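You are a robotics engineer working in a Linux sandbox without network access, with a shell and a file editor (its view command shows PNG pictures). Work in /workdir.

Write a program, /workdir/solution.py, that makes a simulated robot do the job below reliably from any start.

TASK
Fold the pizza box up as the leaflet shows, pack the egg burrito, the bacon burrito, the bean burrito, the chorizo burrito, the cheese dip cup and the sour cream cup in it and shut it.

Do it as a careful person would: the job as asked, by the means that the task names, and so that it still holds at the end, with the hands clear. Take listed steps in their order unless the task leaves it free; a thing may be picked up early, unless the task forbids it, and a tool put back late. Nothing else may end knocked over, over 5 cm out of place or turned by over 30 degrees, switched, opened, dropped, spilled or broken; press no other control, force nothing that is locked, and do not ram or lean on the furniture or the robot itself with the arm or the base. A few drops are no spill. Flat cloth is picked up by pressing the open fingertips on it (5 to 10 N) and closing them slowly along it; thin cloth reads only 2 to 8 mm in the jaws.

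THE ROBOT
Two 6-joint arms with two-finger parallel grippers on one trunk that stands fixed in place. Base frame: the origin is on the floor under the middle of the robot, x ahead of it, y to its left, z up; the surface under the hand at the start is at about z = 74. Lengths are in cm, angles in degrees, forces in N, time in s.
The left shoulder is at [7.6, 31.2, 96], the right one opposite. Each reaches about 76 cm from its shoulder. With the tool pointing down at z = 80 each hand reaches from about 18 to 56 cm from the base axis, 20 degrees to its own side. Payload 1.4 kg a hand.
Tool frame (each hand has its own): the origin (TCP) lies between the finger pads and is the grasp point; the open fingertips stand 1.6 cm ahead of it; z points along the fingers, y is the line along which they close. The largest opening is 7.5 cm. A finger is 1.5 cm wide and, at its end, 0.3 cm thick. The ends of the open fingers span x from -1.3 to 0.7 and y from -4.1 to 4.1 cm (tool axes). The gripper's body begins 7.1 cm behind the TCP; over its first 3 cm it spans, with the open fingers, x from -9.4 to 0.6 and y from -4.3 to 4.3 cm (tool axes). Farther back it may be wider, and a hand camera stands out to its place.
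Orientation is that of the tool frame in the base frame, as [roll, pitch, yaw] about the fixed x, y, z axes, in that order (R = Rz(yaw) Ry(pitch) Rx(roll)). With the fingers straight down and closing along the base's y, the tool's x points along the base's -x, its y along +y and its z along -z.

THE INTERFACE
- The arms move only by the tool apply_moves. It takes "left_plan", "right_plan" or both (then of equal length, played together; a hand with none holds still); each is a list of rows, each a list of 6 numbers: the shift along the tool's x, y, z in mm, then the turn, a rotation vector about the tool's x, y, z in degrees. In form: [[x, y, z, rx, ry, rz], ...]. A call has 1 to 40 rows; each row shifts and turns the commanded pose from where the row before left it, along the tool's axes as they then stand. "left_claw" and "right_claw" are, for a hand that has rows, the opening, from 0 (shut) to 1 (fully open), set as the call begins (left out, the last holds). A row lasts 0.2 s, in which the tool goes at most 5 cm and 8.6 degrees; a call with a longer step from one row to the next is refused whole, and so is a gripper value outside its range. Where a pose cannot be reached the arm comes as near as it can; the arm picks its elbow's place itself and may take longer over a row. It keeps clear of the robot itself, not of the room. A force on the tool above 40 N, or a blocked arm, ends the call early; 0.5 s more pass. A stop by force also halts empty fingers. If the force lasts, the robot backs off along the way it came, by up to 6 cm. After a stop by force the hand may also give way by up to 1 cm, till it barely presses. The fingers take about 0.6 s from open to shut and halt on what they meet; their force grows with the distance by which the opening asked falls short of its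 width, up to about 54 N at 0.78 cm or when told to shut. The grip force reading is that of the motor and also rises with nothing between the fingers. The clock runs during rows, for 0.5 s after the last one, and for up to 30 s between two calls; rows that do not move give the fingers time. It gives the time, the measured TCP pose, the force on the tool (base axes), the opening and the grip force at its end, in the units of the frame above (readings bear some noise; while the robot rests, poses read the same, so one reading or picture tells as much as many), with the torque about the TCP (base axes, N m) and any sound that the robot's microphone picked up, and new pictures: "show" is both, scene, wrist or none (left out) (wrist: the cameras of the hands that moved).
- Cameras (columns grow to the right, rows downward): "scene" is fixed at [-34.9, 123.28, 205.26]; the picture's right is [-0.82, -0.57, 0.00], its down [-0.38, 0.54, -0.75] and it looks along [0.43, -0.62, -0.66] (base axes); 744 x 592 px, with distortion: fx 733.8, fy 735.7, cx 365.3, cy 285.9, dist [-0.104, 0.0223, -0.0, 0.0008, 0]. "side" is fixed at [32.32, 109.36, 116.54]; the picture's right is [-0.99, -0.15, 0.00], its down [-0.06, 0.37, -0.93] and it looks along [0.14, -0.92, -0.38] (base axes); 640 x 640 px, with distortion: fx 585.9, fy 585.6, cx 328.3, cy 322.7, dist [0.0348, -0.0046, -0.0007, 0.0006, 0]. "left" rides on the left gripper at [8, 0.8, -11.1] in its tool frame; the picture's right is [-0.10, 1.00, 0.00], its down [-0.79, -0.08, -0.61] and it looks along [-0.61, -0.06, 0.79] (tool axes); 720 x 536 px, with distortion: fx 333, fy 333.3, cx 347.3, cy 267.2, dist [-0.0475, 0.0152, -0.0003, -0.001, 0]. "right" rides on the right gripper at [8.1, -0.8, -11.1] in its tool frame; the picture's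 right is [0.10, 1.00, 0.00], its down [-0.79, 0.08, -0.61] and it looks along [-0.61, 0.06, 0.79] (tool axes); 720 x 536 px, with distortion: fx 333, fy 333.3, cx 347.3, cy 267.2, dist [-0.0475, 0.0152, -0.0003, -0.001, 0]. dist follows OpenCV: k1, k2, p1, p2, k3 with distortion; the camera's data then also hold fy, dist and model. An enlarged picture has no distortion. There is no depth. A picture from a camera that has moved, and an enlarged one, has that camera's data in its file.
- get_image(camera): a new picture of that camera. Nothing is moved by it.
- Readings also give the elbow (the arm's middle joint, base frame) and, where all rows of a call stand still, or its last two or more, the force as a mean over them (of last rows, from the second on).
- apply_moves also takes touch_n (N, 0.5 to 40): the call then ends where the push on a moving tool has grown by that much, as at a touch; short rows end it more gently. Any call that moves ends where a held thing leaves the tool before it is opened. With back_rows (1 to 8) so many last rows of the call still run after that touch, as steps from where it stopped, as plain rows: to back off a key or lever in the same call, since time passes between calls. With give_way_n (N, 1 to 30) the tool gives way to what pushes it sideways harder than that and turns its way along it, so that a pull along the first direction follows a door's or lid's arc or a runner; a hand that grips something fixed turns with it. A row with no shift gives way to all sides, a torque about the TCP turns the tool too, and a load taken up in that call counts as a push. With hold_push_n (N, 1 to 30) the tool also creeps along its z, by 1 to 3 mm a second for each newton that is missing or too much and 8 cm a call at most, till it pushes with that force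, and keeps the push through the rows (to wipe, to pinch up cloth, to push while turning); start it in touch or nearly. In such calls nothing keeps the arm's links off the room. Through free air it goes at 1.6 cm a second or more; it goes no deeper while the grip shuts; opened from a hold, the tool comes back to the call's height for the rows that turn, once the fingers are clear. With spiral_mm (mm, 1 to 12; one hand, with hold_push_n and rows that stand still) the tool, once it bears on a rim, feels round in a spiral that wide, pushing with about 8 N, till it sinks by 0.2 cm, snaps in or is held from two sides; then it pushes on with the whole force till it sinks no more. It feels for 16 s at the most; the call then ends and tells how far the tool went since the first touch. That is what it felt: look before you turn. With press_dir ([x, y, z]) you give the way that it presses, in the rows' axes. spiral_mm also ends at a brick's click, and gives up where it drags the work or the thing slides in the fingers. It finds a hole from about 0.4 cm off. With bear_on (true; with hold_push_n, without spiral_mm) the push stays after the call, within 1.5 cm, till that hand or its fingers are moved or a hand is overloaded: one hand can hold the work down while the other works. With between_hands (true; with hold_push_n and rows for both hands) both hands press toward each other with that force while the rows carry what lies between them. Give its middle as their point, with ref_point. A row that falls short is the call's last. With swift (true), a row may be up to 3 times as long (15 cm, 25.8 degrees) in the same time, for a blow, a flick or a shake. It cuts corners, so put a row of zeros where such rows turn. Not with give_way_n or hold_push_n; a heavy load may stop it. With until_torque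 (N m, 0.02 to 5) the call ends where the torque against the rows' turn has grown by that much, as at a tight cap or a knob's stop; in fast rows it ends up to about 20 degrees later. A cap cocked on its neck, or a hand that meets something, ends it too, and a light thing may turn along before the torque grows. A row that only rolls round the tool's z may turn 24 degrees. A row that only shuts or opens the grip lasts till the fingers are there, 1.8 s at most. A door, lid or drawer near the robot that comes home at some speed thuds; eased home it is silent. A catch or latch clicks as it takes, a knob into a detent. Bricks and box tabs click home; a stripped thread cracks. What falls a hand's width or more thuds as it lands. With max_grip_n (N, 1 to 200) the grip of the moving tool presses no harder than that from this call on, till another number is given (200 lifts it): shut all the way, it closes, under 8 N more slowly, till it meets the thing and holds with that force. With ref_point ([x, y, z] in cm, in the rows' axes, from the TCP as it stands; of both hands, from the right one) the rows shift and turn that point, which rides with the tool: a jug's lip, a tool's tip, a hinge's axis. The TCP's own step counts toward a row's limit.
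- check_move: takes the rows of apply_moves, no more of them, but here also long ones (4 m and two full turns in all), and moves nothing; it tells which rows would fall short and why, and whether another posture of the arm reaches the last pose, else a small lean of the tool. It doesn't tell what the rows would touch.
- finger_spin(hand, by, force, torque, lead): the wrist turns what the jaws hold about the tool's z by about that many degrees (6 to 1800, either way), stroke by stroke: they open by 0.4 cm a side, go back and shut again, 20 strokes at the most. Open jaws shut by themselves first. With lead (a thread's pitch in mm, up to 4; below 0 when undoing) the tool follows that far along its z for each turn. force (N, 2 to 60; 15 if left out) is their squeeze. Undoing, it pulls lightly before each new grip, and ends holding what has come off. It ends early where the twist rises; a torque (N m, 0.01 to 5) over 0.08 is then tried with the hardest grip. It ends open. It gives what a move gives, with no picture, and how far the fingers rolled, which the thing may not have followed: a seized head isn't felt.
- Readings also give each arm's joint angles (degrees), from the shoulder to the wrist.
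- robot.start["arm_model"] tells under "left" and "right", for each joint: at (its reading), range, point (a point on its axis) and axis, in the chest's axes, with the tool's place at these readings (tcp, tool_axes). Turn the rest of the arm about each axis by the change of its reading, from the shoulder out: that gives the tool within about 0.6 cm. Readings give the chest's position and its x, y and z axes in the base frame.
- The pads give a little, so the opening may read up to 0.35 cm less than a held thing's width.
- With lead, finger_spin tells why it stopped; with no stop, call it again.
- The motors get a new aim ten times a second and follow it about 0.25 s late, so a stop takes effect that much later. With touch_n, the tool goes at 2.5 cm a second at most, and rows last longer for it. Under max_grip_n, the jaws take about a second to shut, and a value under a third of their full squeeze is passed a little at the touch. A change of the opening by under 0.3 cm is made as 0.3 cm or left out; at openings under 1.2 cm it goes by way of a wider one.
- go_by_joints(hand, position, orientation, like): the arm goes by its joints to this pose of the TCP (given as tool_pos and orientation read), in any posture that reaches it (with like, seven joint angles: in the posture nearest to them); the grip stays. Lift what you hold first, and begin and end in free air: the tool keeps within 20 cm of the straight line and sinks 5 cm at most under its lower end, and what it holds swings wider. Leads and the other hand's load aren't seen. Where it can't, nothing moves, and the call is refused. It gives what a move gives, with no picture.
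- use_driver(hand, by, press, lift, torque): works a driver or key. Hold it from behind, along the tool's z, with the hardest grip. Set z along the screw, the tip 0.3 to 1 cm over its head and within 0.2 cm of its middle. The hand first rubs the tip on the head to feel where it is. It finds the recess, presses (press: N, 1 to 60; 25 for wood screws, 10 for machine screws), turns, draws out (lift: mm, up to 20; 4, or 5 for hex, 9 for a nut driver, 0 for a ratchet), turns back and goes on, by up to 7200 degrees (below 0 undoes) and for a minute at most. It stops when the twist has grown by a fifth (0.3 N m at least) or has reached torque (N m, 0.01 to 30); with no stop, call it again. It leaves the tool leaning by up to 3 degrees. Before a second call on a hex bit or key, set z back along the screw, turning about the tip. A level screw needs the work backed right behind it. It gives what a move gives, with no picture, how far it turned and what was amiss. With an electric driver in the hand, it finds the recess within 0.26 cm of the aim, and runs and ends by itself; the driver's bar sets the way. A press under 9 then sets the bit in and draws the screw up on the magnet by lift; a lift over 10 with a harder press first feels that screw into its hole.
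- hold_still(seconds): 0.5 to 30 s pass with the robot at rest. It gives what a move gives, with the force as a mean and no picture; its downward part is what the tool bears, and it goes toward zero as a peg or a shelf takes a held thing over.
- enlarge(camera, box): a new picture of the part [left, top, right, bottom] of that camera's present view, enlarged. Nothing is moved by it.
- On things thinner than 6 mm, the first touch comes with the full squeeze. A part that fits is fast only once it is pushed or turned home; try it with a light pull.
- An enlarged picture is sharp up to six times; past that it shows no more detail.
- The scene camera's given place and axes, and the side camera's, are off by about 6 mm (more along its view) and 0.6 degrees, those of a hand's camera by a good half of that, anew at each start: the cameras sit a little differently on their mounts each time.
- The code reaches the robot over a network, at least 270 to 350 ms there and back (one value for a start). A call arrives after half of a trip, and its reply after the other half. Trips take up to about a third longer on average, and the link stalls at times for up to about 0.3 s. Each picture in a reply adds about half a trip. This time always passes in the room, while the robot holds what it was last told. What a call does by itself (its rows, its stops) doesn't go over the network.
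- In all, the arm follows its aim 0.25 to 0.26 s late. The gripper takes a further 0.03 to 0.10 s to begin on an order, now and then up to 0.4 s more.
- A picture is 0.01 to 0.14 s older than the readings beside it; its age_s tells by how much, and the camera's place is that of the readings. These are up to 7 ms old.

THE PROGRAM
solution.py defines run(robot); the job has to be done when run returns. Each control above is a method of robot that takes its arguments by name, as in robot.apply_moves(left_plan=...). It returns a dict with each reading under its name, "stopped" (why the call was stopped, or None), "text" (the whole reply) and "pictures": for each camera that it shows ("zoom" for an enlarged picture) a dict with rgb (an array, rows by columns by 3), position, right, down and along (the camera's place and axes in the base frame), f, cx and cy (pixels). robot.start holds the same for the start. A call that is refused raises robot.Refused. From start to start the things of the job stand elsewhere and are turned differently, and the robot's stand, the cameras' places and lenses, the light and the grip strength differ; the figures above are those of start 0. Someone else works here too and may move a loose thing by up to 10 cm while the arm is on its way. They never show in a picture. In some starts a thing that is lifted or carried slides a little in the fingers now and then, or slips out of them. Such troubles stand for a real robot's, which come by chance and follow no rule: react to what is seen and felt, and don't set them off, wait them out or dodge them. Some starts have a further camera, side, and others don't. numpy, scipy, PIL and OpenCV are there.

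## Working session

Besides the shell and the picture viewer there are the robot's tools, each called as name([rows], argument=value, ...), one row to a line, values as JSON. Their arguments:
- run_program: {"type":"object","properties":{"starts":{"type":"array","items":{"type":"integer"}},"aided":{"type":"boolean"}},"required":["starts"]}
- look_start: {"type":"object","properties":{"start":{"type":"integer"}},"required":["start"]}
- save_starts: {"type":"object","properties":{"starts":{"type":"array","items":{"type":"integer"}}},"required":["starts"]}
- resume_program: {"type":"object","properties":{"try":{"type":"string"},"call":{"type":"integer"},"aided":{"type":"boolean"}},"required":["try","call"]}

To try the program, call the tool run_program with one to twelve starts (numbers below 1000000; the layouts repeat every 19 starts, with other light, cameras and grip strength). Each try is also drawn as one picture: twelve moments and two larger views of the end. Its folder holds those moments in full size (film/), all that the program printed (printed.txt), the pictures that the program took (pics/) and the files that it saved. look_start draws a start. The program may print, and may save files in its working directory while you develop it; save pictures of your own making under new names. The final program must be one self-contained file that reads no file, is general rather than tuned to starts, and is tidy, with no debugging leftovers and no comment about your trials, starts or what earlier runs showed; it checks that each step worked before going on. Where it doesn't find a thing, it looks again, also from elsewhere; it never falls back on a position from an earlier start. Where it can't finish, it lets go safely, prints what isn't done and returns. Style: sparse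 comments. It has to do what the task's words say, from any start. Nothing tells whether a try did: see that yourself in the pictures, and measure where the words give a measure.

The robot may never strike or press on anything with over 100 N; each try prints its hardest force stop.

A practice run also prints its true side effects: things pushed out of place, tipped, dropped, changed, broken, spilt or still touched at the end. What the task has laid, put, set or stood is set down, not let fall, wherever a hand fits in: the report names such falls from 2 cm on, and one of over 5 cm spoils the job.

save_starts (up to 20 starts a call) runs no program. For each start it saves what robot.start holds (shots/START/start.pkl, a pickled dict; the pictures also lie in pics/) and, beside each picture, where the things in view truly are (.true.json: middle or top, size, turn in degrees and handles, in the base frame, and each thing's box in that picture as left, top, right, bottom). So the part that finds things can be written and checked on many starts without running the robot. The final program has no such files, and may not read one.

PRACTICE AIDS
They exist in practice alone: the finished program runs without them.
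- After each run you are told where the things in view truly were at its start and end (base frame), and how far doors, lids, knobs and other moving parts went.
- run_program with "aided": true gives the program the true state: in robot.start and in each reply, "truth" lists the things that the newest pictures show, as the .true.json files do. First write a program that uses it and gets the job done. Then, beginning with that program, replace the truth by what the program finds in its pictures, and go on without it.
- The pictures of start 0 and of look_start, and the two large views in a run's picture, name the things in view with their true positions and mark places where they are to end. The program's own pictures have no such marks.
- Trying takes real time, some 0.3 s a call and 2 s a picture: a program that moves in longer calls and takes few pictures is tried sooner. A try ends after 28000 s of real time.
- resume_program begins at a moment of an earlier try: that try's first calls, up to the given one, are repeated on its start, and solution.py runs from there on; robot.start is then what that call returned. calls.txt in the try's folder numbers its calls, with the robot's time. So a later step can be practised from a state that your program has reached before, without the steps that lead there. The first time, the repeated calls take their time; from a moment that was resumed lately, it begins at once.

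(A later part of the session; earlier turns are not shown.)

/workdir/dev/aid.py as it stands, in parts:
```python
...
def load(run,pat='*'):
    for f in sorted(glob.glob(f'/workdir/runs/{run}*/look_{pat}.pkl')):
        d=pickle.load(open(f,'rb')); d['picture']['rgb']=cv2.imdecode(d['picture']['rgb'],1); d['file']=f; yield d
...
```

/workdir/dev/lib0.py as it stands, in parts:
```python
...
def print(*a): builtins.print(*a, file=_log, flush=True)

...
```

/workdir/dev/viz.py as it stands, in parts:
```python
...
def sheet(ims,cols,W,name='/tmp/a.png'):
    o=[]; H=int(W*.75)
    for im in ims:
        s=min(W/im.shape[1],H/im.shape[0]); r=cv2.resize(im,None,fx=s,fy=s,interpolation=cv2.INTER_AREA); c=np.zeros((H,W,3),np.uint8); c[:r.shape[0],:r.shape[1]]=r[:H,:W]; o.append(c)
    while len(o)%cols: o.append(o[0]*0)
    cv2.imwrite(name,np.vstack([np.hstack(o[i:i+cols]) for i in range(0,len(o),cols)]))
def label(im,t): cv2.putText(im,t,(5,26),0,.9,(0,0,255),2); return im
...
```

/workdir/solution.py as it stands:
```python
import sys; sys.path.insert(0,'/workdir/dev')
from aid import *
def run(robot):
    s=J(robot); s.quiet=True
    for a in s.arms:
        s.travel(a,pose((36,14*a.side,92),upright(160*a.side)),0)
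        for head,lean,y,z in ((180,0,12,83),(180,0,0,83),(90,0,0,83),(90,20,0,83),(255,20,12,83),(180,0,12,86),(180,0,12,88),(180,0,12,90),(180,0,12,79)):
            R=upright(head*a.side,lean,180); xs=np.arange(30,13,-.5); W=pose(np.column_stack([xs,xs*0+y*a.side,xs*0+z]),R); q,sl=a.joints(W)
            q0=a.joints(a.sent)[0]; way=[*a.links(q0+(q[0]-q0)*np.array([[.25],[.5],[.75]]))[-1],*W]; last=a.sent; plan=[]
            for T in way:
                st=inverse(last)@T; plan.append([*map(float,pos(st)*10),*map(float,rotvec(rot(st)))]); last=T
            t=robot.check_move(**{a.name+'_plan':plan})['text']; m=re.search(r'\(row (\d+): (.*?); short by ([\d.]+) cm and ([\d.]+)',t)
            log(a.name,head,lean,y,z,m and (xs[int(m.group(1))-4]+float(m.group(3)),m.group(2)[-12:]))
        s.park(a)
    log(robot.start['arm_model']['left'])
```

```bash
cd /workdir; dev/lg 071_start2 '' 'STEP|LOOK|PRINT|TXT|STOP|CONFIRM|transfer|GAVE' | head -60; echo; dev/lg 071_start5 '' 'STEP|LOOK|PRINT|TXT|STOP|transfer|GAVE|wedge:' | cut -c1-220 | head -90
```

```text
== 071_start2
#38 CONFIRM egg burrito True [40.5 -37.1 161.3] [40.4 -37.5 158.5] | TRUE [40.4 -35.8 -17. ]
#40 CONFIRM bacon burrito True [44.8 -23.1 85.7] [45.2 -23.5 84.3] | TRUE [45. -22.4 -94. ]
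#44 CONFIRM bean burrito False [63. -10.5 127.2] [63. -10.5 127.2] | TRUE [63.4 -6.7 169. ]
#48 CONFIRM bean burrito False [63. -10.5 127.2] [63. -10.5 127.2] | TRUE [63.4 -6.7 169. ]
#50 CONFIRM bean burrito True [64.7 -6.8 86.7] [64.3 -8.1 171.7] | TRUE [63.4 -6.7 169. ]
#52 CONFIRM chorizo burrito True [70.6 -20.9 164.4] [73.6 -20.7 118.8] | TRUE [72.7 -18.7 -62. ]
#55 CONFIRM cheese dip cup True [63.4 45. 0. ] [64.2 45.4 0. ] | TRUE [61.8 46.1 -45. ]
#57 CONFIRM sour cream cup True [52.5 51.1 0. ] [53.5 51.8 0. ] | TRUE [51.1 52. 108. ]
STEP clearing the table #57 t=154 cpu=39
 transfer bacon burrito right 3.0 from [45.2 -23.5 84.3] to [40. -48. 150.]
#61 take<transfer r tip=[-0.3 -33.2 5. ] F=[-0.2 -0.4 1.4] w=6.20 g=0
#66 take<transfer r tip=[-0.8 -33.4 1.3] F=[-0.2 -0.1 0.5] w=6.20 g=0
#67 take<transfer r tip=[-0.8 -33.3 1. ] F=[-0.6 -0.4 1.9] w=4.09 g=6
#68 take<transfer r tip=[-1. -33.2 3.5] F=[-0.1 -0.5 2.5] w=4.09 g=6
#70 settle<transfer r tip=[-9.7 -56.6 3.9] F=[-0.1 -0. 1.1] w=4.09 g=5
#71 settle<transfer r tip=[-9.7 -56.6 3.9] F=[-0.2 -0. 1.6] w=4.09 g=6
#72 settle<transfer r tip=[-9.8 -56.6 3.9] F=[-0.2 -0.1 2. ] w=4.09 g=6
#73 transfer<set_aside r tip=[-10.1 -56.7 1.2] F=[0.2 0.2 0.6] w=4.09 g=6
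#74 set_grip<transfer r tip=[-10.1 -56.7 1.2] F=[0.2 0.2 0.6] w=6.09 g=0
#75 transfer<set_aside r tip=[-10.1 -56.8 8.1] F=[0.4 0.1 1.2] w=6.09 g=0
STEP clearing the table #75 t=195 cpu=43
 transfer sour cream cup left 2.9 from [53.5 51.8 0. ] to [34. 56. 0.]
#79 take<transfer l tip=[18.8 40. 5.4] F=[-0.2 -0.1 0.1] w=6.20 g=0
#82 take<transfer l tip=[19.4 39.2 1.8] F=[-0.1 0.1 -0.3] w=6.20 g=0
#83 take<transfer l tip=[19.2 39.1 1.3] F=[-0.5 0.4 1. ] w=4.20 g=6
#84 take<transfer l tip=[19.1 39.1 3.9] F=[-0.7 0.5 1.7] w=4.20 g=5
#86 settle<transfer l tip=[0.9 46.7 4.5] F=[-0.1 0.1 0.7] w=4.20 g=5
#87 settle<transfer l tip=[1.3 47.1 4.8] F=[0. -0.2 0.1] w=4.20 g=6
#88 settle<transfer l tip=[1.3 47.2 4.9] F=[0.2 -0.4 -0.5] w=4.20 g=5
#89 settle<transfer l tip=[1. 46.8 4.6] F=[0.4 -0.1 -0.2] w=4.20 g=5
#90 transfer<set_aside l tip=[0.9 46.6 1.5] F=[0.2 0. 0.1] w=4.20 g=5
#91 set_grip<transfer l tip=[0.9 46.6 1.4] F=[-0.1 0.1 0.6] w=6.20 g=0
#92 transfer<set_aside l tip=[1. 46.7 8.5] F=[-0. -0.3 -0. ] w=6.20 g=0
STEP clearing the table #92 t=242 cpu=56
 transfer bean burrito right 1.0 from [64.3 -8.1 171.7] to [54. -40. 90.]
#99 CONFIRM bean burrito True [64.3 -8.1 171.7] [64.1 -9.1 170.4] | TRUE [63.4 -6.7 169. ]
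PRINT clearing the table: the bean burrito has moved
#102 LOOK r (179, 14) [40.4 9.4 9.2] b=[0. 0. -0.1] | TRUE [39.3 10.1 10. ] t0
STEP clearing the table #102 t=273 cpu=59
 transfer bean burrito right 1.2 from [64.1 -9.1 170.4] to [54. -38. 240.]
#108 CONFIRM bean burrito True [64.1 -9.1 170.4] [64.3 -8.6 157.5] | TRUE [63.4 -6.7 169. ]
PRINT clearing the table: the bean burrito has moved
#111 LOOK r (166, 21) [40.4 9.4 9.2] b=[0. 0. -0.1] | TRUE [39.3 10.1 10. ] t0
STEP clearing the table #111 t=297 cpu=63
 transfer bean burrito right 1.2 from [64.3 -8.6 157.5] to [54. -38. 240.]
#115 CONFIRM bean burrito True [64.3 -8.6 157.5] [64.3 -8.7 163.8] | TRUE [63.4 -6.7 169. ]
PRINT clearing the table: the bean burrito has moved
#120 LOOK r (179, 15) [40.4 9.4 9.2] b=[-0. -0. -0.1] | TRUE [39.3 10.1 10. ] t0
STEP clearing the table #120 t=323 cpu=66
 transfer bean burrito right 1.2 from [64.3 -8.7 163.8] to [54. -38. 240.]
#124 CONFIRM bean burrito True [64.3 -8.7 163.8] [64.1 -8.6 -18.8] | TRUE [63.4 -6.7 169. ]
PRINT clearing the table: the bean burrito has moved
#129 LOOK r (172, 22) [40.4 9.4 9.2] b=[0. -0. -0.1] | TRUE [39.3 10.1 10. ] t0
STEP clearing the table #129 t=349 cpu=68
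 transfer bean burrito right 1.2 from [64.1 -8.6 -18.8] to [54. -38. 60.]
#135 CONFIRM bean burrito True [64.1 -8.6 -18.8] [64.3 -8.8 162.3] | TRUE [63.4 -6.7 169. ]
PRINT clearing the table: the bean burrito has moved
#138 LOOK r (167, 22) [40.4 9.4 9.2] b=[0. 0. -0.1] | TRUE [39.3 10.1 10. ] t0
STEP clearing the table #138 t=372 cpu=72

== 071_start5
STEP clearing the table #53 t=144 cpu=38
 transfer bean burrito right 3.0 from [42.8 -35.3 97.7] to [44. -36. 150.]
#57 take<transfer r tip=[0.4 -32.5 5. ] F=[-0.3 -0.1 -0.5] w=6.21 g=0
#61 take<transfer r tip=[0.6 -32.6 0.9] F=[-0.5 -0.4 0.9] w=6.21 g=0
#62 take<transfer r tip=[0.7 -32.6 0.9] F=[-0.6 -0.5 1.4] w=4.05 g=9
#63 take<transfer r tip=[0.5 -32.4 3.7] F=[-0.1 -0.7 1.8] w=4.05 g=9
#65 settle<transfer r tip=[2.1 -33.5 3.8] F=[-0.2 -0.4 1.5] w=4.05 g=8
#66 settle<transfer r tip=[2.2 -33.6 4. ] F=[-0.1 -0.5 1.3] w=4.05 g=9
#67 transfer<set_aside r tip=[2. -33.5 1. ] F=[0.1 -0.6 1.7] w=4.05 g=8
#68 set_grip<transfer r tip=[1.9 -33.4 0.8] F=[-0.1 -0.6 2.3] w=6.03 g=0
#69 transfer<set_aside r tip=[2.2 -33.6 8.1] F=[0.1 -0.5 1.2] w=6.03 g=0
STEP clearing the table #69 t=178 cpu=41
 transfer cheese dip cup left 3.0 from [55.8 24.3 0. ] to [36. 52. 0.]
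#73 take<transfer l tip=[21.6 24.3 5.5] F=[-0. 0.5 -0.1] w=6.21 g=0
#76 take<transfer l tip=[21.5 24.3 1.6] F=[-0.1 0.6 -0.4] w=6.21 g=0
#77 take<transfer l tip=[21.4 24.4 1.3] F=[-0.4 0.8 0.4] w=4.26 g=6
#78 take<transfer l tip=[21.4 24.2 4.1] F=[-0.2 0.9 1.3] w=4.26 g=6
#80 settle<transfer l tip=[5.2 54.4 4.4] F=[0.1 0.4 1.1] w=4.26 g=6
#81 settle<transfer l tip=[5.3 54.5 4.5] F=[-0.2 0.3 1.1] w=4.26 g=6
#82 settle<transfer l tip=[5.6 54.8 4.9] F=[-0. 0.1 0.1] w=4.26 g=6
#83 settle<transfer l tip=[5.5 54.7 4.8] F=[0. 0.1 0. ] w=4.26 g=6
#84 transfer<set_aside l tip=[5.3 54.5 1.6] F=[-0.3 -0.1 0.4] w=4.26 g=6
#85 set_grip<transfer l tip=[5.2 54.6 1.6] F=[-0.2 -0.1 0.4] w=6.24 g=0
#86 transfer<set_aside l tip=[5.6 54.7 8.8] F=[-0.2 0. 0.2] w=6.24 g=0
STEP clearing the table #86 t=227 cpu=56
 transfer sour cream cup left 3.0 from [53.3 48.8 0. ] to [30. 60. 0.]
#89 take<transfer l tip=[21.6 49. 5.6] F=[-0.5 -0.4 -0.9] w=6.15 g=0
#92 take<transfer l tip=[22. 48.8 1.7] F=[-0.4 -0.3 -0.9] w=6.15 g=0
#93 take<transfer l tip=[22. 48.6 1.3] F=[-0.7 0.2 0.5] w=0.00 g=19
#94 take<transfer l tip=[21.9 48.5 4.2] F=[-0.4 0.5 1. ] w=0.00 g=19
#95 set_grip<transfer l tip=[22. 48.6 4.6] F=[-0.2 0.3 0.1] w=5.01 g=0
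#96 transfer<set_aside l tip=[21.8 48.5 11.1] F=[-1.2 0.1 0.1] w=5.01 g=0
PRINT clearing the table: the sour cream cup slipped
#123 LOOK r (165, 17) [37.6 -3.1 7.9] b=[-0. 0. -0.] | TRUE [36.9 -4.1 5. ] t0
STEP clearing the table #123 t=318 cpu=76
 transfer chorizo burrito right 3.0 from [53.8 -28.1 121.3] to [36. -52. 30.]
#126 take<transfer r tip=[12.1 -27. 4.8] F=[-0.5 0.4 0.2] w=6.21 g=0
#129 take<transfer r tip=[12.4 -27.2 1.1] F=[-0.2 0.1 -0.5] w=6.21 g=0
#130 take<transfer r tip=[12.3 -27.2 0.8] F=[-0.3 0.5 0.7] w=4.23 g=5
#131 take<transfer r tip=[11.9 -27.3 3.4] F=[0.2 0.6 1.5] w=4.23 g=5
#133 settle<transfer r tip=[-8.6 -48.1 3.8] F=[0.5 -0.1 1.6] w=4.23 g=5
#134 settle<transfer r tip=[-8.4 -48.3 4. ] F=[0.5 -0. 1.6] w=4.23 g=5
#135 transfer<set_aside r tip=[-8.5 -48.2 1. ] F=[0.3 -0. 1.4] w=4.23 g=5
#136 set_grip<transfer r tip=[-8.5 -48.2 1. ] F=[0.4 -0. 1.4] w=6.24 g=0
#137 transfer<set_aside r tip=[-8.3 -48.4 8.2] F=[0.1 0.1 0.2] w=6.24 g=0
STEP raising the side walls #137 t=351 cpu=78
 TXT 139 ["left hand out of reach, approached as far as the arm can: row 25 (row 25: the arm would meet the robot's body; short by 1.3 cm and 2.0 degrees)"]
#139 travel<catch_edge l tip=[-12.3 -0.3 5.1] F=[-1.4 -0.9 1.8] w=6.51 g=0 STOP
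PRINT raising the side walls: the left hand was stopped on its way
#144 LOOK r (173, 9) [37.6 -3. 7.9] b=[-0. -0. -0.1] | TRUE [36.9 -4.1 5. ] t0
STEP raising the side walls #144 t=375 cpu=79
#147 LOOK l (133, 0) [37.2 -3.7 7.8] b=[0. 0. -0.3] | TRUE [36.9 -4.1 5. ] t0
#148 catch_edge<wedge l tip=[-12.4 -3.3 2.1] F=[-1.5 -0.5 0.9] w=6.51 g=0
 TXT 149 ["left hand out of reach, approached as far as the arm can: row 1 (row 1: the arm would meet the robot's body; short by 0.4 cm and 0.0 degrees)"]
#149 catch_edge<wedge l tip=[-12.4 -3.3 2.1] F=[-0.6 -4.1 -10.7] w=6.51 g=0 STOP
#150 catch_edge<wedge l tip=[-7.2 -2.1 4.4] F=[-0.2 -4. -9. ] w=6.51 g=0
#151 catch_edge<wedge l tip=[-8.1 5.6 0.5] F=[-1.3 -1.5 -16.2] w=6.51 g=0
#152 catch_edge<wedge l tip=[-8.2 5.5 0.5] F=[-1.1 -1.4 -16.5] w=6.51 g=0
#153 catch_edge<wedge l tip=[-8.2 5.4 0.7] F=[-1. -1.4 -17. ] w=6.51 g=0
#154 catch_edge<wedge l tip=[-8.2 5.4 0.8] F=[-1. -1.3 -17.3] w=6.48 g=0
#155 catch_edge<wedge l tip=[-8.3 5.4 0.8] F=[-0.7 -1.6 -17.2] w=6.48 g=0
#156 catch_edge<wedge l tip=[-8.3 5.4 0.9] F=[-0.6 -1.8 -17.3] w=6.48 g=0
#157 catch_edge<wedge l tip=[-8.4 5.3 1. ] F=[-0.4 -1.7 -17.8] w=6.48 g=0
#158 catch_edge<wedge l tip=[-8.4 5.3 1.1] F=[-0.1 -1.9 -17.9] w=6.48 g=0
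#159 catch_edge<wedge l tip=[-8.5 5.3 1.1] F=[0.2 -2.1 -18.1] w=6.48 g=0
#160 catch_edge<wedge l tip=[-8.5 5.3 1.2] F=[0.5 -2.1 -18.8] w=6.48 g=0
#161 catch_edge<wedge l tip=[-8.5 5.3 1.2] F=[0.5 -2. -19. ] w=6.48 g=0
#162 catch_edge<wedge l tip=[-8.5 5.3 1.2] F=[0.3 -2. -18.8] w=6.48 g=0
#164 wedge []<side_wall l tip=[-9.2 6.2 0.4] F=[0.6 -1.8 -16.3] w=0.00 g=36
#166 wedge []<side_wall l tip=[-6.9 11.9 3.2] F=[-2.9 -3. -20. ] w=0.00 g=36
 TXT 167 ["stopped in row 5 (left hand): the arm was blocked (arm near the robot's body); the commanded pose is now the measured one"]
#168 wedge []<side_wall l tip=[-11.6 15.3 5.2] F=[0. 0. 0.] w=7.17 g=0 STOP
 TXT 169 ["left hand out of reach, approached as far as the arm can: row 1 (row 1: the arm would meet the robot's body; short by 0.7 cm and 2.0 degrees)"]
#170 wedge []<side_wall l tip=[-12.5 15.9 4. ] F=[4.4 -12.4 -62.5] w=5.40 g=0 STOP
#172 wedge []<side_wall l tip=[-9. 15.5 8.4] F=[-10.8 -11.9 -39.3] w=0.00 g=0
#174 wedge []<side_wall l tip=[-4.4 14.2 6.3] F=[-2.5 -9.1 -28.7] w=0.00 g=0
#176 wedge []<side_wall l tip=[-0.2 12.8 7.5] F=[10. -7.6 -9. ] w=0.00 g=0
#177 lift_off<wedge l tip=[4.7 11.8 8.6] F=[8.7 -9.7 -15.1] w=0.00 g=0
#179 lift_off<wedge l tip=[6. 12.7 14.1] F=[6.8 -8.1 -8.8] w=5.49 g=0
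 TXT 181 ['left hand out of reach, approached as far as the arm can: row 7 (row 7: joint 4 at its end (1 is at the shoulder); short by 1.1 cm and 2.0 degrees)']
#181 travel<watch l tip=[3.4 1.5 16.5] F=[-9. -15.7 -34.7] w=7.50 g=0 STOP
PRINT raising the side walls: the left hand was stopped on its way
 TXT 182 ['left hand out of reach, approached as far as the arm can: row 1 (row 1: joint 4 at its end (1 is at the shoulder); short by 2.2 cm and 3.0 degrees)']
#182 travel<park l tip=[4.3 1.5 16.4] F=[-1. -0.2 -1. ] w=7.50 g=0 STOP
#185 LOOK r (133, 49) [37.9 -2.3 6.9] b=[-0.1 -0. -0.1] ns=47 | TRUE [37.4 -3.5 5. ] t0
STEP raising the side walls #185 t=451 cpu=81
 TXT 187 ["left hand out of reach, approached as far as the arm can: row 25 (row 25: the arm would meet the robot's body; short by 1.3 cm and 2.0 degrees)"]
#187 travel<catch_edge l tip=[-12.6 1. 5.4] F=[-0.2 -2.3 -1.5] w=6.51 g=0 STOP
PRINT raising the side walls: the left hand was stopped on its way
```

```bash
cd /workdir; grep -n "^def \|^    def " dev/ops.py | head -60; cat runs/069*/solution.py | head -30; cat runs/058*/solution.py | head -30; grep -B1 -A12 "out of reach" runs/071_start5/text.txt | sed -n 1,30p | cut -c1-300
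```

```text
3:def low(h,p,R):
5:def margin(h,p,R,F=(0,0,0),at=None):
8:def park(b,h):
11:def easy(h,p,R,m=3,shift=9):
18:def rise(h,p,R,z):
20:def travel(b,h,p1,R1,z=88,**kw):
26:def bearable(h,p,R,F,at):
33:def plan_crease(H0,d,hands,span=(-7,-3.5,0,3.5,7),rmax=45):
47:def crease(b,H0,d,L,hands,N=25,rmax=45,then=None,**kw):
50:    def pose(P,w,rho,N,share=1,n=None,Fin=0):
53:    def width(): return b.last[h+'_gripper_width']
54:    def inner(z=None):
57:    def roll(): return np.degrees(np.arcsin(sg*b.meas(h)[1][2,1]))
58:    def look(): b.pic(h); b.angles()
59:    def go(*way,c=None,**k): b.go(**{h:list(way)},**({} if c is None else {C:c/7.5}),**k)
103:def tcp(P,R,off=(0,0,1.6)): return np.asarray(P,float)-R@np.asarray(off,float),R
104:def other(h): return 'left' if h=='right' else 'right'
105:def stances(h,P,tilts=(0,12,24,36),rolls=(0,45,-45,90,-90)):
107:def press(b,h,spots,N,avoid):
123:def release(b,h):
125:def ear_path(b,h,su,sv,top=142):
135:def ear(b,h,su,sv,top=142):
143:def pair(h,x,a): return gap(*((x,a) if h=='left' else (a,x)))
144:def grip_wall(b,h,spots,avoid,N=12):
160:def bear(h,P,R,N=12,n=5): return (*bearable(h,P,R,-up*N,P)[:2],n)
161:def front_plan(b,h):
163:    def dirn(a): return -v*np.cos(np.radians(a))+up*np.sin(np.radians(a))
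165:    def grip(phi,psi): return H+dirn(phi)*5.8+dirn(psi)*3.9
167:    def Rof(psi,sg,l): return rotv(ax*(90-psi))@frame(-up,y=v*sg)@Ry(l)
170:def front_up(b,h):
186:def upright(b,g,G,RG,a=12,N=12):
189:def front_over(b,h,G,RG):
191:    def at(y,z): return W(0,-10.65+y,z)
192:    def arc(a,r=4.6): return at(.3+r*np.sin(np.radians(a)),5.8+r*np.cos(np.radians(a)))
193:    def nrm(a): return v*np.cos(np.radians(a))-up*np.sin(np.radians(a))
194:    def Rof(t,sg,l): return rotv(ax*t)@frame(-up,y=v*sg)@Ry(l)
196:    def pose(P,F,t=15,w=6.6,n=3): return tip(h,P,Rof(t,sg,l),F,n,off=(0,sg*w/2,1.6))
197:    def look(): b.pic(h); b.pic('side'); b.angles()
211:def flat_path(b,h,su,vv=-6):
223:def flatten(b,h,su,wait=0):
229:def seat_plan(b,h):
246:def hold_front(b,h,u=0):
249:def shift(b,h,G,RG,c,yaw):
254:def back_ear(b,h,su,wend):
256:    def pos(a): a=np.radians(a); return H+4.2*(v*np.cos(a)-u*np.sin(a))+.8*(u*np.cos(a)+v*np.sin(a))+u*w/2
257:    def m(a): a=np.radians(a); return u*np.cos(a)+v*np.sin(a)
261:    def look(): b.pic(h); b.angles(1)
268:def tilt_up(b,h,su,end=92):
271:    def at(R,a): T=rotv(-u*a); return O+T@(P-O),T@R
276:    def look(): b.pic('side'); b.pic(h); b.angles(1)
import sys; sys.path.insert(0,'/workdir/dev')
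from aid import *
class J(Aided,Packer): pass
def run(robot):
    s=J(robot); s.setup(10)
    s.leaflet=(flat(61.2,-0.7,7)@pose(R=turn(V,-60))@pose((15.5,0,0)),np.array([15.5,21.3,.3]))
    if s.dry:
        for n in ('far side','near side','far front ear','near front ear','front','top','inner','far back ear','near back ear'): s.expect(n,90)
        s.expect('back',16); s.expect('lid',2)
        for n in ('far wing','near wing','flap'): s.expect(n,52)
    s.take_over(s.right); s.flatten_wings(); s.look('scene')
    s.pack(); s.look("scene"); s.shut()
import sys; sys.path.insert(0,'/workdir/dev')
from ops import *
def run(robot):
    FROM.append('057'); b=Bot(robot); b.pic('scene'); W,B=b.box(); h='right'; g='left'; v=B[:,1]
    def look(): b.pic(h); b.angles(1)
    park(b,g)
    P=W(0,-10.0,5.8)
    Q=max((frame(-up,x=v*s) for s in (1,-1)),key=lambda Q:margin(h,*tcp(P,Q)))
    travel(b,h,*tcp(P+up*2,Q,(-.3,0,1.6)),rc=0)
    for N in (5,15,22,27,31):
        pc,Rc,k=bearable(h,*tcp(P,Q,(-.3,0,1.6)),-up*N,P)
        b.go(right=[(pc,Rc,5)],tag=f'top{N*k:.0f}'); look()
    release(b,h); look()
left_elbow: [12.2, 14.3, 117.81]
left hand out of reach, approached as far as the arm can: row 25 (row 25: the arm would meet the robot's body; short by 1.3 cm and 2.0 degrees)
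right_tool_pos: [24.17, -45.58, 95.98]
right_orientation: [-178.2, -3.4, 137.3]
right_contact_force: [2.7, -1.7, 0.1]
right_wrist_torque: [-0.07, -0.02, 0.03]
right_gripper_width: 6.24
right_gripper_force: 0.1
right_joint angles: [-40.0, 5.8, 0.0, 103.8, 73.8, 91.6, 2.7]
right_elbow: [9.6, -33.01, 122.29]
left joints allow a turn about the tool's z of: [0.0, -140.0]
chest position: [-0.01, 0.0, 95.99]
chest axes: [[1.0, 0.0, 0.0], [0.0, 1.0, 0.0], [0.0, 0.0, 1.0]]
# 140 apply_moves t: 362.1
--
left_elbow: [12.09, 13.41, 117.19]
left hand out of reach, approached as far as the arm can: row 1 (row 1: the arm would meet the robot's body; short by 0.4 cm and 0.0 degrees)
right_tool_pos: [24.28, -45.47, 96.26]
right_orientation: [-178.4, -3.4, 137.1]
right_contact_force: [1.0, -0.3, -0.1]
right_wrist_torque: [-0.07, -0.07, -0.03]
right_gripper_width: 7.5
right_gripper_force: 0.0
right_joint angles: [-39.8, 5.7, 0.0, 103.2, 74.5, 91.4, 3.0]
right_elbow: [9.59, -33.0, 122.3]
left joints allow a turn about the tool's z of: [0.0, -20.0]
chest position: [-0.01, 0.0, 95.99]
chest axes: [[1.0, 0.0, 0.0], [0.0, 1.0, 0.0], [0.0, 0.0, 1.0]]
# 150 apply_moves t: 392.6
--
```

```bash
cd /workdir; dev/lg 071_start10 230:460 'STEP|LOOK|PRINT|TXT|STOP|GAVE|lock_front|push_top|choose' | cut -c1-200 | tail -50
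```

```text
 choose press l 1.8 z=[0.0, 0.0, -1.0] x=[-0.87, -0.5, 0.0]
 choose sweep_way r 0.2 z=[-0.34, 0.0, -0.94] x=[-0.24, 0.97, 0.09]
#305 LOOK r (27, 59) [35.9 -0.7 -8.6] b=[0. 0. 0.] fs=116 ns=87 ffe=3 | TRUE [32.1 0.5 -7. ] t0 nfe=-4
#324 LOOK r (72, 97) [35.9 -0.7 -8.6] b=[0. 0. 0.] fs=116 ns=87 ffe=3 nfe=90 | TRUE [32.1 0.5 -7. ] t0 ns=82 nfe=-4
 choose sweep_way r 2.2 z=[0.0, -0.0, -1.0] x=[-0.26, 0.97, 0.0]
#326 LOOK r (22, 52) [35.9 -0.7 -8.6] b=[0. 0. 0.] fs=116 ns=87 ffe=3 nfe=90 | TRUE [32.1 0.5 -7. ] t0 fs=82
#344 LOOK r (78, 22) [33.4 -0.4 -8.6] b=[0. -0. 0.] fs=116 ns=87 ffe=90 nfe=90 | TRUE [32. 0.5 -7. ] t0 fs=82
STEP raising the front wall #346 t=703 cpu=70
 choose front_way r 1.7 z=[-0.24, 0.71, -0.66] x=[-0.97, -0.1, 0.24]
 choose wall_way l 2.3 z=[0.0, 0.0, -1.0] x=[0.15, 0.99, 0.0]
#349 LOOK l (97, 66) [33.5 -0.6 -8.6] b=[-0. 0. -0.] fs=116 ns=87 ffe=90 nfe=90 | TRUE [32. 0.5 -7. ] t0 fs=82 ns=82 nbe=-4
#353 LOOK r (171, 42) [31.5 -0. -8.6] b=[0.1 -0. -0. ] fs=116 ns=83 ffe=90 nfe=90 | TRUE [31.2 0.6 -7. ] t0 fs=89 nfe=-4
#361 LOOK r (101, 56) [31.7 1.9 -10.8] b=[-0. -0. -0.1] fs=116 ns=83 ffe=90 nfe=90 front=34 inner=5 | TRUE [31.4 3. -10. ] t0 fs=89 top=39
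STEP locking the front wall #364 t=748 cpu=72
 choose front_way r -55.4 z=[-0.45, 0.31, -0.84] x=[-0.87, 0.04, 0.48]
 choose top_press l -91.2 z=[0.32, -0.56, -0.77] x=[-0.56, -0.76, 0.32]
 choose front_way r 2.0 z=[0.05, 0.25, -0.97] x=[-0.98, 0.19, 0.0]
 choose top_press l -47.9 z=[-0.32, -0.56, -0.77] x=[-0.38, -0.66, 0.64]
 choose wall_way l 2.3 z=[-0.02, -0.12, -0.99] x=[0.19, 0.97, -0.12]
#367 LOOK l (65, 83) [31.7 1.9 -10.8] b=[-0. 0. -0.] fs=116 ns=83 ffe=90 nfe=90 front=34 inner=5 | TRUE [31.5 2.9 -9. ] t0 fs=82 ns=82 nbe=-4
PRINT locking the front wall: the fingers missed the wall
#374 LOOK r (84, 94) [31.7 1.9 -10.8] b=[-0. -0. -0.1] fs=116 ns=83 ffe=90 nfe=90 front=34 inner=5 | TRUE [29. 3.3 -8. ] t0 fs=48 ns=82 top=39
STEP locking the front wall #374 t=774 cpu=75
 choose front_way r -55.4 z=[-0.45, 0.31, -0.84] x=[-0.87, 0.04, 0.48]
 choose top_press l -91.2 z=[0.32, -0.56, -0.77] x=[-0.56, -0.76, 0.32]
 choose front_way r 2.0 z=[0.05, 0.25, -0.97] x=[-0.98, 0.19, 0.0]
 choose top_press l -47.9 z=[-0.32, -0.56, -0.77] x=[-0.38, -0.66, 0.64]
 choose wall_way l 2.3 z=[-0.02, -0.12, -0.99] x=[0.19, 0.97, -0.12]
#377 LOOK l (56, 86) [31.7 1.9 -10.8] b=[-0. 0. -0.] fs=116 ns=83 ffe=90 nfe=90 front=34 inner=5 | TRUE [29. 3.3 -8. ] t0 fs=48 ns=82 nbe=-4
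PRINT locking the front wall: the fingers missed the wall
#384 LOOK r (82, 94) [31.7 1.9 -10.8] b=[-0. -0. -0.1] fs=116 ns=83 ffe=90 nfe=90 front=34 inner=5 | TRUE [28.9 3.3 -8. ] t0 fs=47 ns=82 top=38
STEP locking the front wall #384 t=808 cpu=78
 choose front_way r -55.4 z=[-0.45, 0.31, -0.84] x=[-0.87, 0.04, 0.48]
 choose top_press l -91.2 z=[0.32, -0.56, -0.77] x=[-0.56, -0.76, 0.32]
 choose front_way r 2.0 z=[0.05, 0.25, -0.97] x=[-0.98, 0.19, 0.0]
 choose top_press l -47.9 z=[-0.32, -0.56, -0.77] x=[-0.38, -0.66, 0.64]
 choose wall_way l 2.3 z=[-0.02, -0.12, -0.99] x=[0.19, 0.97, -0.12]
#387 LOOK l (57, 86) [31.7 1.9 -10.8] b=[-0. 0. -0.] fs=116 ns=83 ffe=90 nfe=90 front=34 inner=5 | TRUE [28.9 3.3 -8. ] t0 fs=47 ns=82 nbe=-4
PRINT locking the front wall: the fingers missed the wall
#394 LOOK r (81, 95) [31.7 1.9 -10.8] b=[-0. -0. -0.1] fs=116 ns=83 ffe=90 nfe=90 front=34 inner=5 | TRUE [28.9 3.3 -8. ] t0 fs=46 ns=82 top=38
STEP locking the front wall #394 t=841 cpu=80
 choose front_way r -55.4 z=[-0.45, 0.31, -0.84] x=[-0.87, 0.04, 0.48]
 choose top_press l -91.2 z=[0.32, -0.56, -0.77] x=[-0.56, -0.76, 0.32]
 choose front_way r 2.0 z=[0.05, 0.25, -0.97] x=[-0.98, 0.19, 0.0]
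 choose top_press l -47.9 z=[-0.32, -0.56, -0.77] x=[-0.38, -0.66, 0.64]
 choose wall_way l 2.3 z=[-0.02, -0.12, -0.99] x=[0.19, 0.97, -0.12]
#397 LOOK l (57, 87) [31.7 1.9 -10.8] b=[-0. 0. -0.] fs=116 ns=83 ffe=90 nfe=90 front=34 inner=5 | TRUE [28.9 3.3 -8. ] t0 fs=46 ns=82 nbe=-4
PRINT locking the front wall: the fingers missed the wall
#404 LOOK r (80, 97) [31.7 1.9 -10.8] b=[-0. -0. -0.1] fs=116 ns=83 ffe=90 nfe=90 front=34 inner=5 | TRUE [29. 3.2 -8. ] t0 fs=45 ns=82 top=38
GAVE UP locking the front wall #404
```

```bash
cd /workdir; dev/lg 071_start10 225:330 'STEP|LOOK|PRINT|TXT|STOP|GAVE' | cut -c1-200; dev/m 071_start10 255:375 4 480
```

```text
== 071_start10
#231 LOOK l (160, 20) [36.9 -0.2 -0.6] b=[0.1 0. -0.3] fs=74 ns=74 | TRUE [36.2 0. 1. ] t0 fs=74 ns=74
STEP squaring the side walls #231 t=490 cpu=50
#235 LOOK r (33, 39) [36.3 0.3 -0.9] b=[0. -0. -0.1] fs=74 ns=73 | TRUE [36.2 0. 1. ] t0 ns=74
#261 LOOK r (127, 38) [36.5 -0.4 -0.5] b=[-0. 0. -0.3] fs=72 ns=87 | TRUE [36.4 0.1 1. ] t0 ns=85 nbe=-4
#263 LOOK r (80, 2) [37.3 -0.2 -0.9] b=[-0. -0. -0.] fs=74 ns=87 | TRUE [36.4 0.1 1. ] t0 fs=74
#286 LOOK r (86, 19) [36. -0.4 -8.9] b=[0. 0. 0.1] fs=115 ns=87 | TRUE [32.1 0.5 -7. ] t0 fs=82 nbe=-4
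STEP folding the front ears #288 t=585 cpu=60
 TXT 292 ["right hand out of reach, approached as far as the arm can: row 23 (row 23: the arm would meet the robot's body; short by 1.3 cm and 2.0 degrees)"]
#292 travel<overfold r tip=[-13.1 -14.7 8.2] F=[-5.6 3.8 -11.1] w=0.00 g=42 STOP
PRINT folding the front ears: the right hand was stopped on its way
#300 LOOK r (90, 51) [35.9 -0.7 -8.6] b=[0. 0. 0.] fs=116 ns=87 ffe=3 | TRUE [32.1 0.5 -7. ] t0 fs=82 ns=84 nfe=-4
STEP folding the front ears #300 t=624 cpu=65
#305 LOOK r (27, 59) [35.9 -0.7 -8.6] b=[0. 0. 0.] fs=116 ns=87 ffe=3 | TRUE [32.1 0.5 -7. ] t0 nfe=-4
#324 LOOK r (72, 97) [35.9 -0.7 -8.6] b=[0. 0. 0.] fs=116 ns=87 ffe=3 nfe=90 | TRUE [32.1 0.5 -7. ] t0 ns=82 nfe=-4
#326 LOOK r (22, 52) [35.9 -0.7 -8.6] b=[0. 0. 0.] fs=116 ns=87 ffe=3 nfe=90 | TRUE [32.1 0.5 -7. ] t0 fs=82
/workdir/runs/071_start10 13
```

View /tmp/a.png

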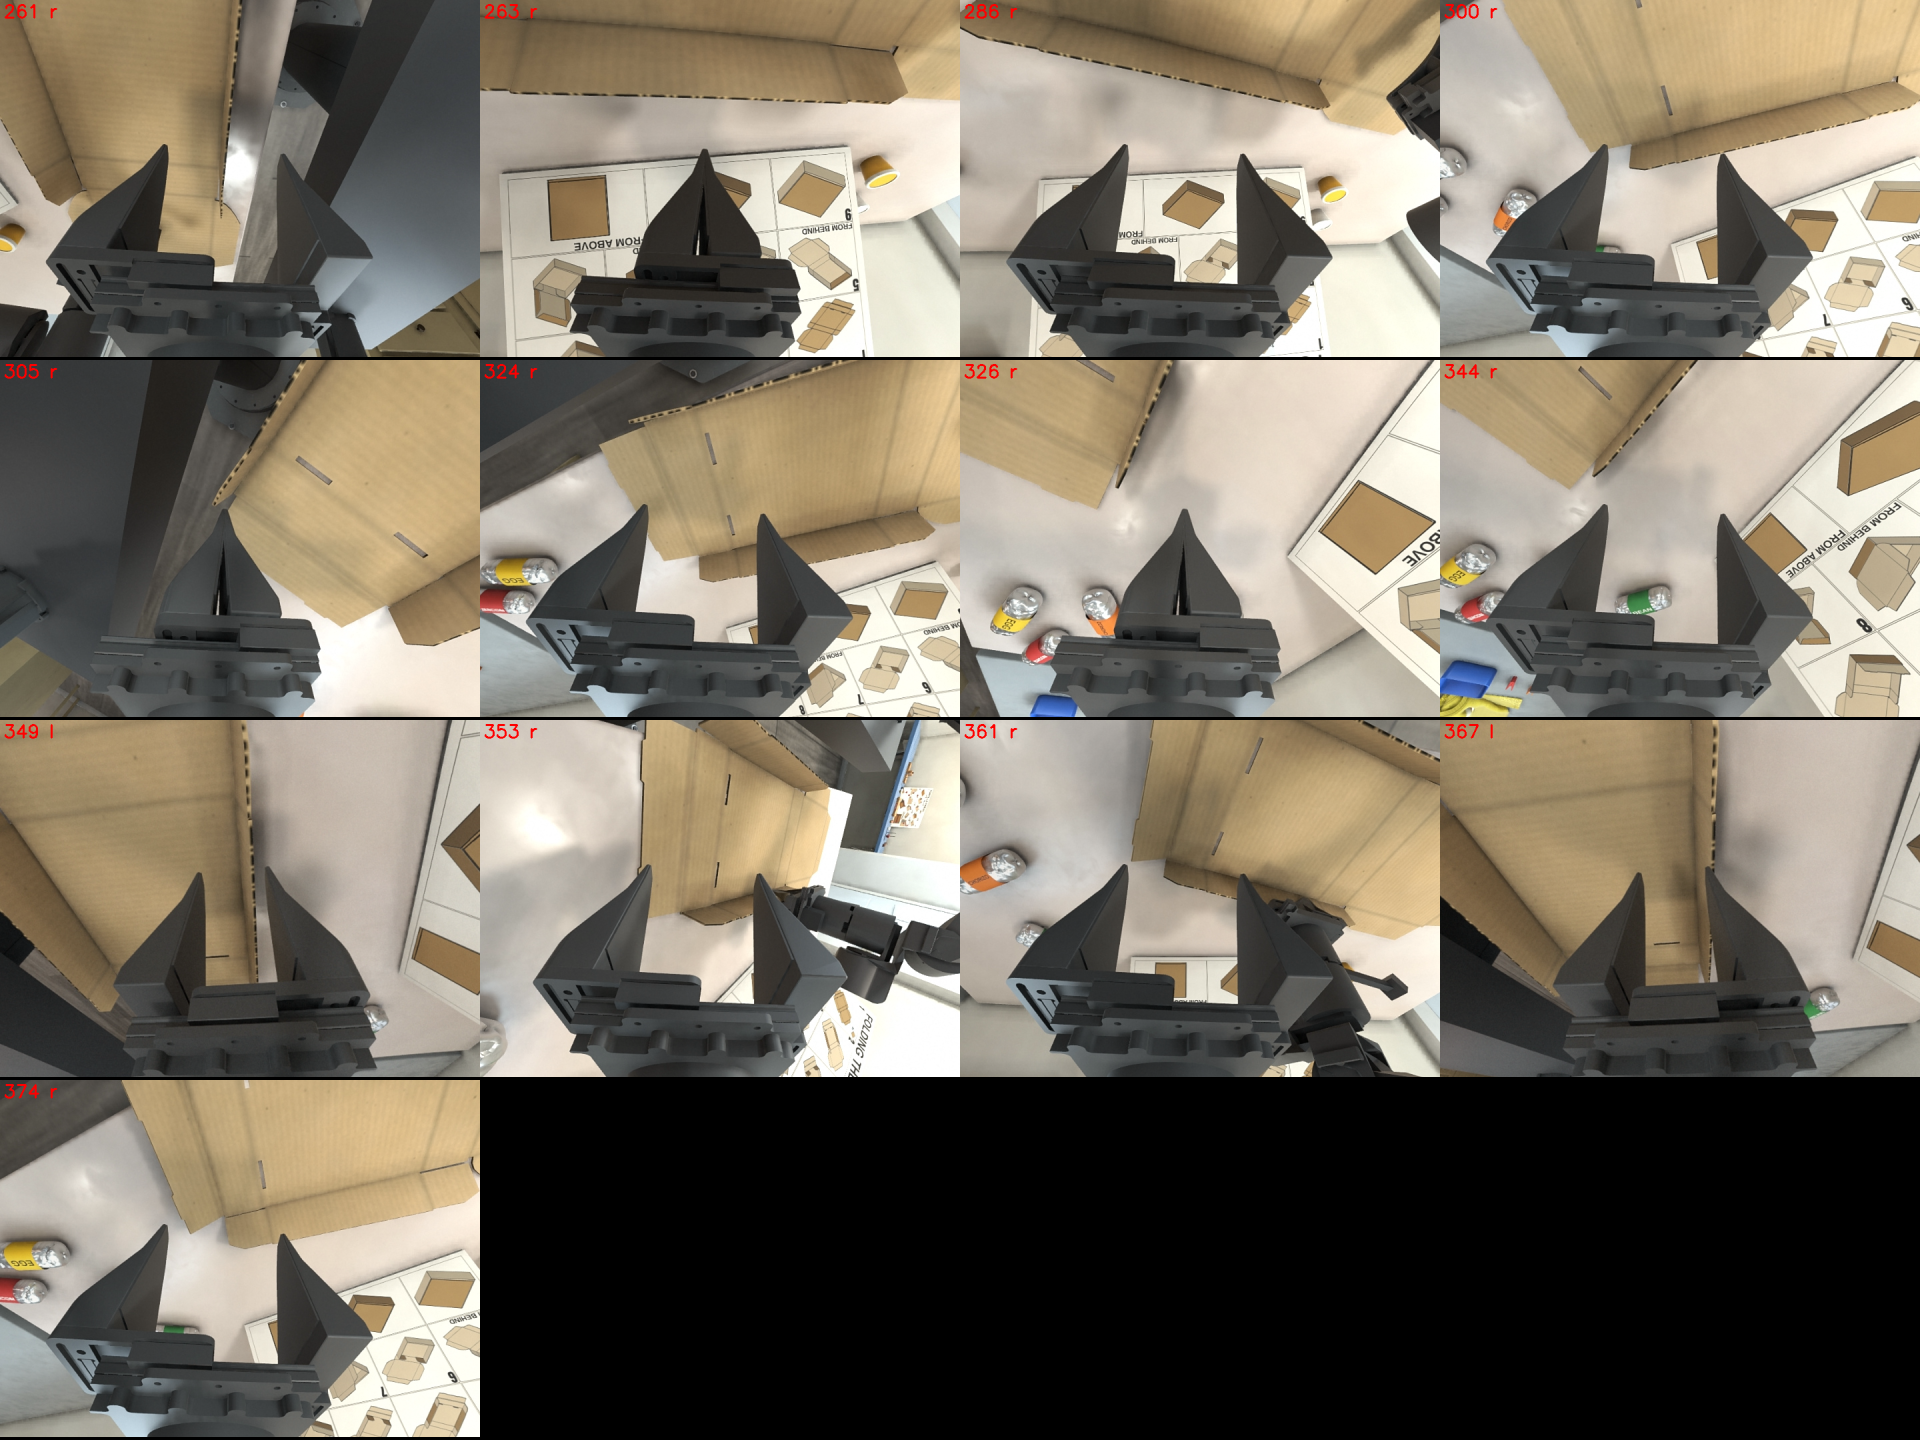

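```bash
cd /workdir; ls shots | tr '\n' ' '; dev/py - <<'EOF'
import pickle,glob,numpy as np,cv2
from viz import sheet,label
ims=[]
for s in sorted(int(d.split('/')[-1]) for d in glob.glob('/workdir/shots/*')):
    d=pickle.load(open(f'/workdir/shots/{s}/start.pkl','rb')); p=d['pictures']['scene']
    if s<24: print(s,np.round(p['position']),np.round(p['along'],2),round(p['f']),p['rgb'].shape,'side' in d['pictures'])
    if s<12: ims.append(label(np.ascontiguousarray(p['rgb'][...,::-1]),str(s)))
sheet(ims,4,480)
EOF
```

```text
0 1 10 11 12 13 14 15 16 17 18 2 3 4 5 6 7 8 9 0 [-35. 123. 205.] [ 0.43 -0.62 -0.66] 734 (592, 744, 3) True
1 [ 68. -65. 164.] [-0.3   0.56 -0.77] 556 (592, 744, 3) True
2 [-59. 147. 228.] [ 0.46 -0.61 -0.64] 734 (592, 744, 3) True
3 [ 43. -86. 147.] [-0.24  0.71 -0.66] 525 (592, 744, 3) True
4 [-20. -64. 197.] [ 0.43  0.44 -0.79] 690 (592, 744, 3) True
5 [-24.  78. 190.] [ 0.41 -0.55 -0.73] 734 (592, 744, 3) True
6 [  1.  -1. 147.] [ 0.35 -0.08 -0.93] 361 (592, 744, 3) True
7 [ 43.  69. 160.] [ 0.05 -0.64 -0.77] 489 (592, 744, 3) True
8 [ 17. -77. 144.] [ 0.18  0.71 -0.68] 568 (592, 744, 3) True
9 [-24. -52. 148.] [ 0.67  0.48 -0.57] 575 (592, 744, 3) True
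10 [ 63. -87. 144.] [-0.31  0.73 -0.6 ] 537 (592, 744, 3) True
11 [ 67. -60. 157.] [-0.33  0.58 -0.74] 493 (592, 744, 3) True
12 [ 71.  73. 154.] [-0.37 -0.56 -0.74] 484 (592, 744, 3) True
13 [  52. -103.  179.] [-0.19  0.69 -0.7 ] 693 (592, 744, 3) True
14 [ 81. -55. 172.] [-0.37  0.33 -0.87] 526 (592, 744, 3) True
15 [ -10. -151.  175.] [ 0.32  0.78 -0.54] 734 (592, 744, 3) True
16 [ 22. -60. 168.] [ 0.3   0.5  -0.82] 498 (592, 744, 3) True
17 [ 68. -82. 147.] [-0.36  0.66 -0.66] 529 (592, 744, 3) True
18 [ 67.  44. 174.] [-0.26 -0.45 -0.85] 450 (592, 744, 3) True
```

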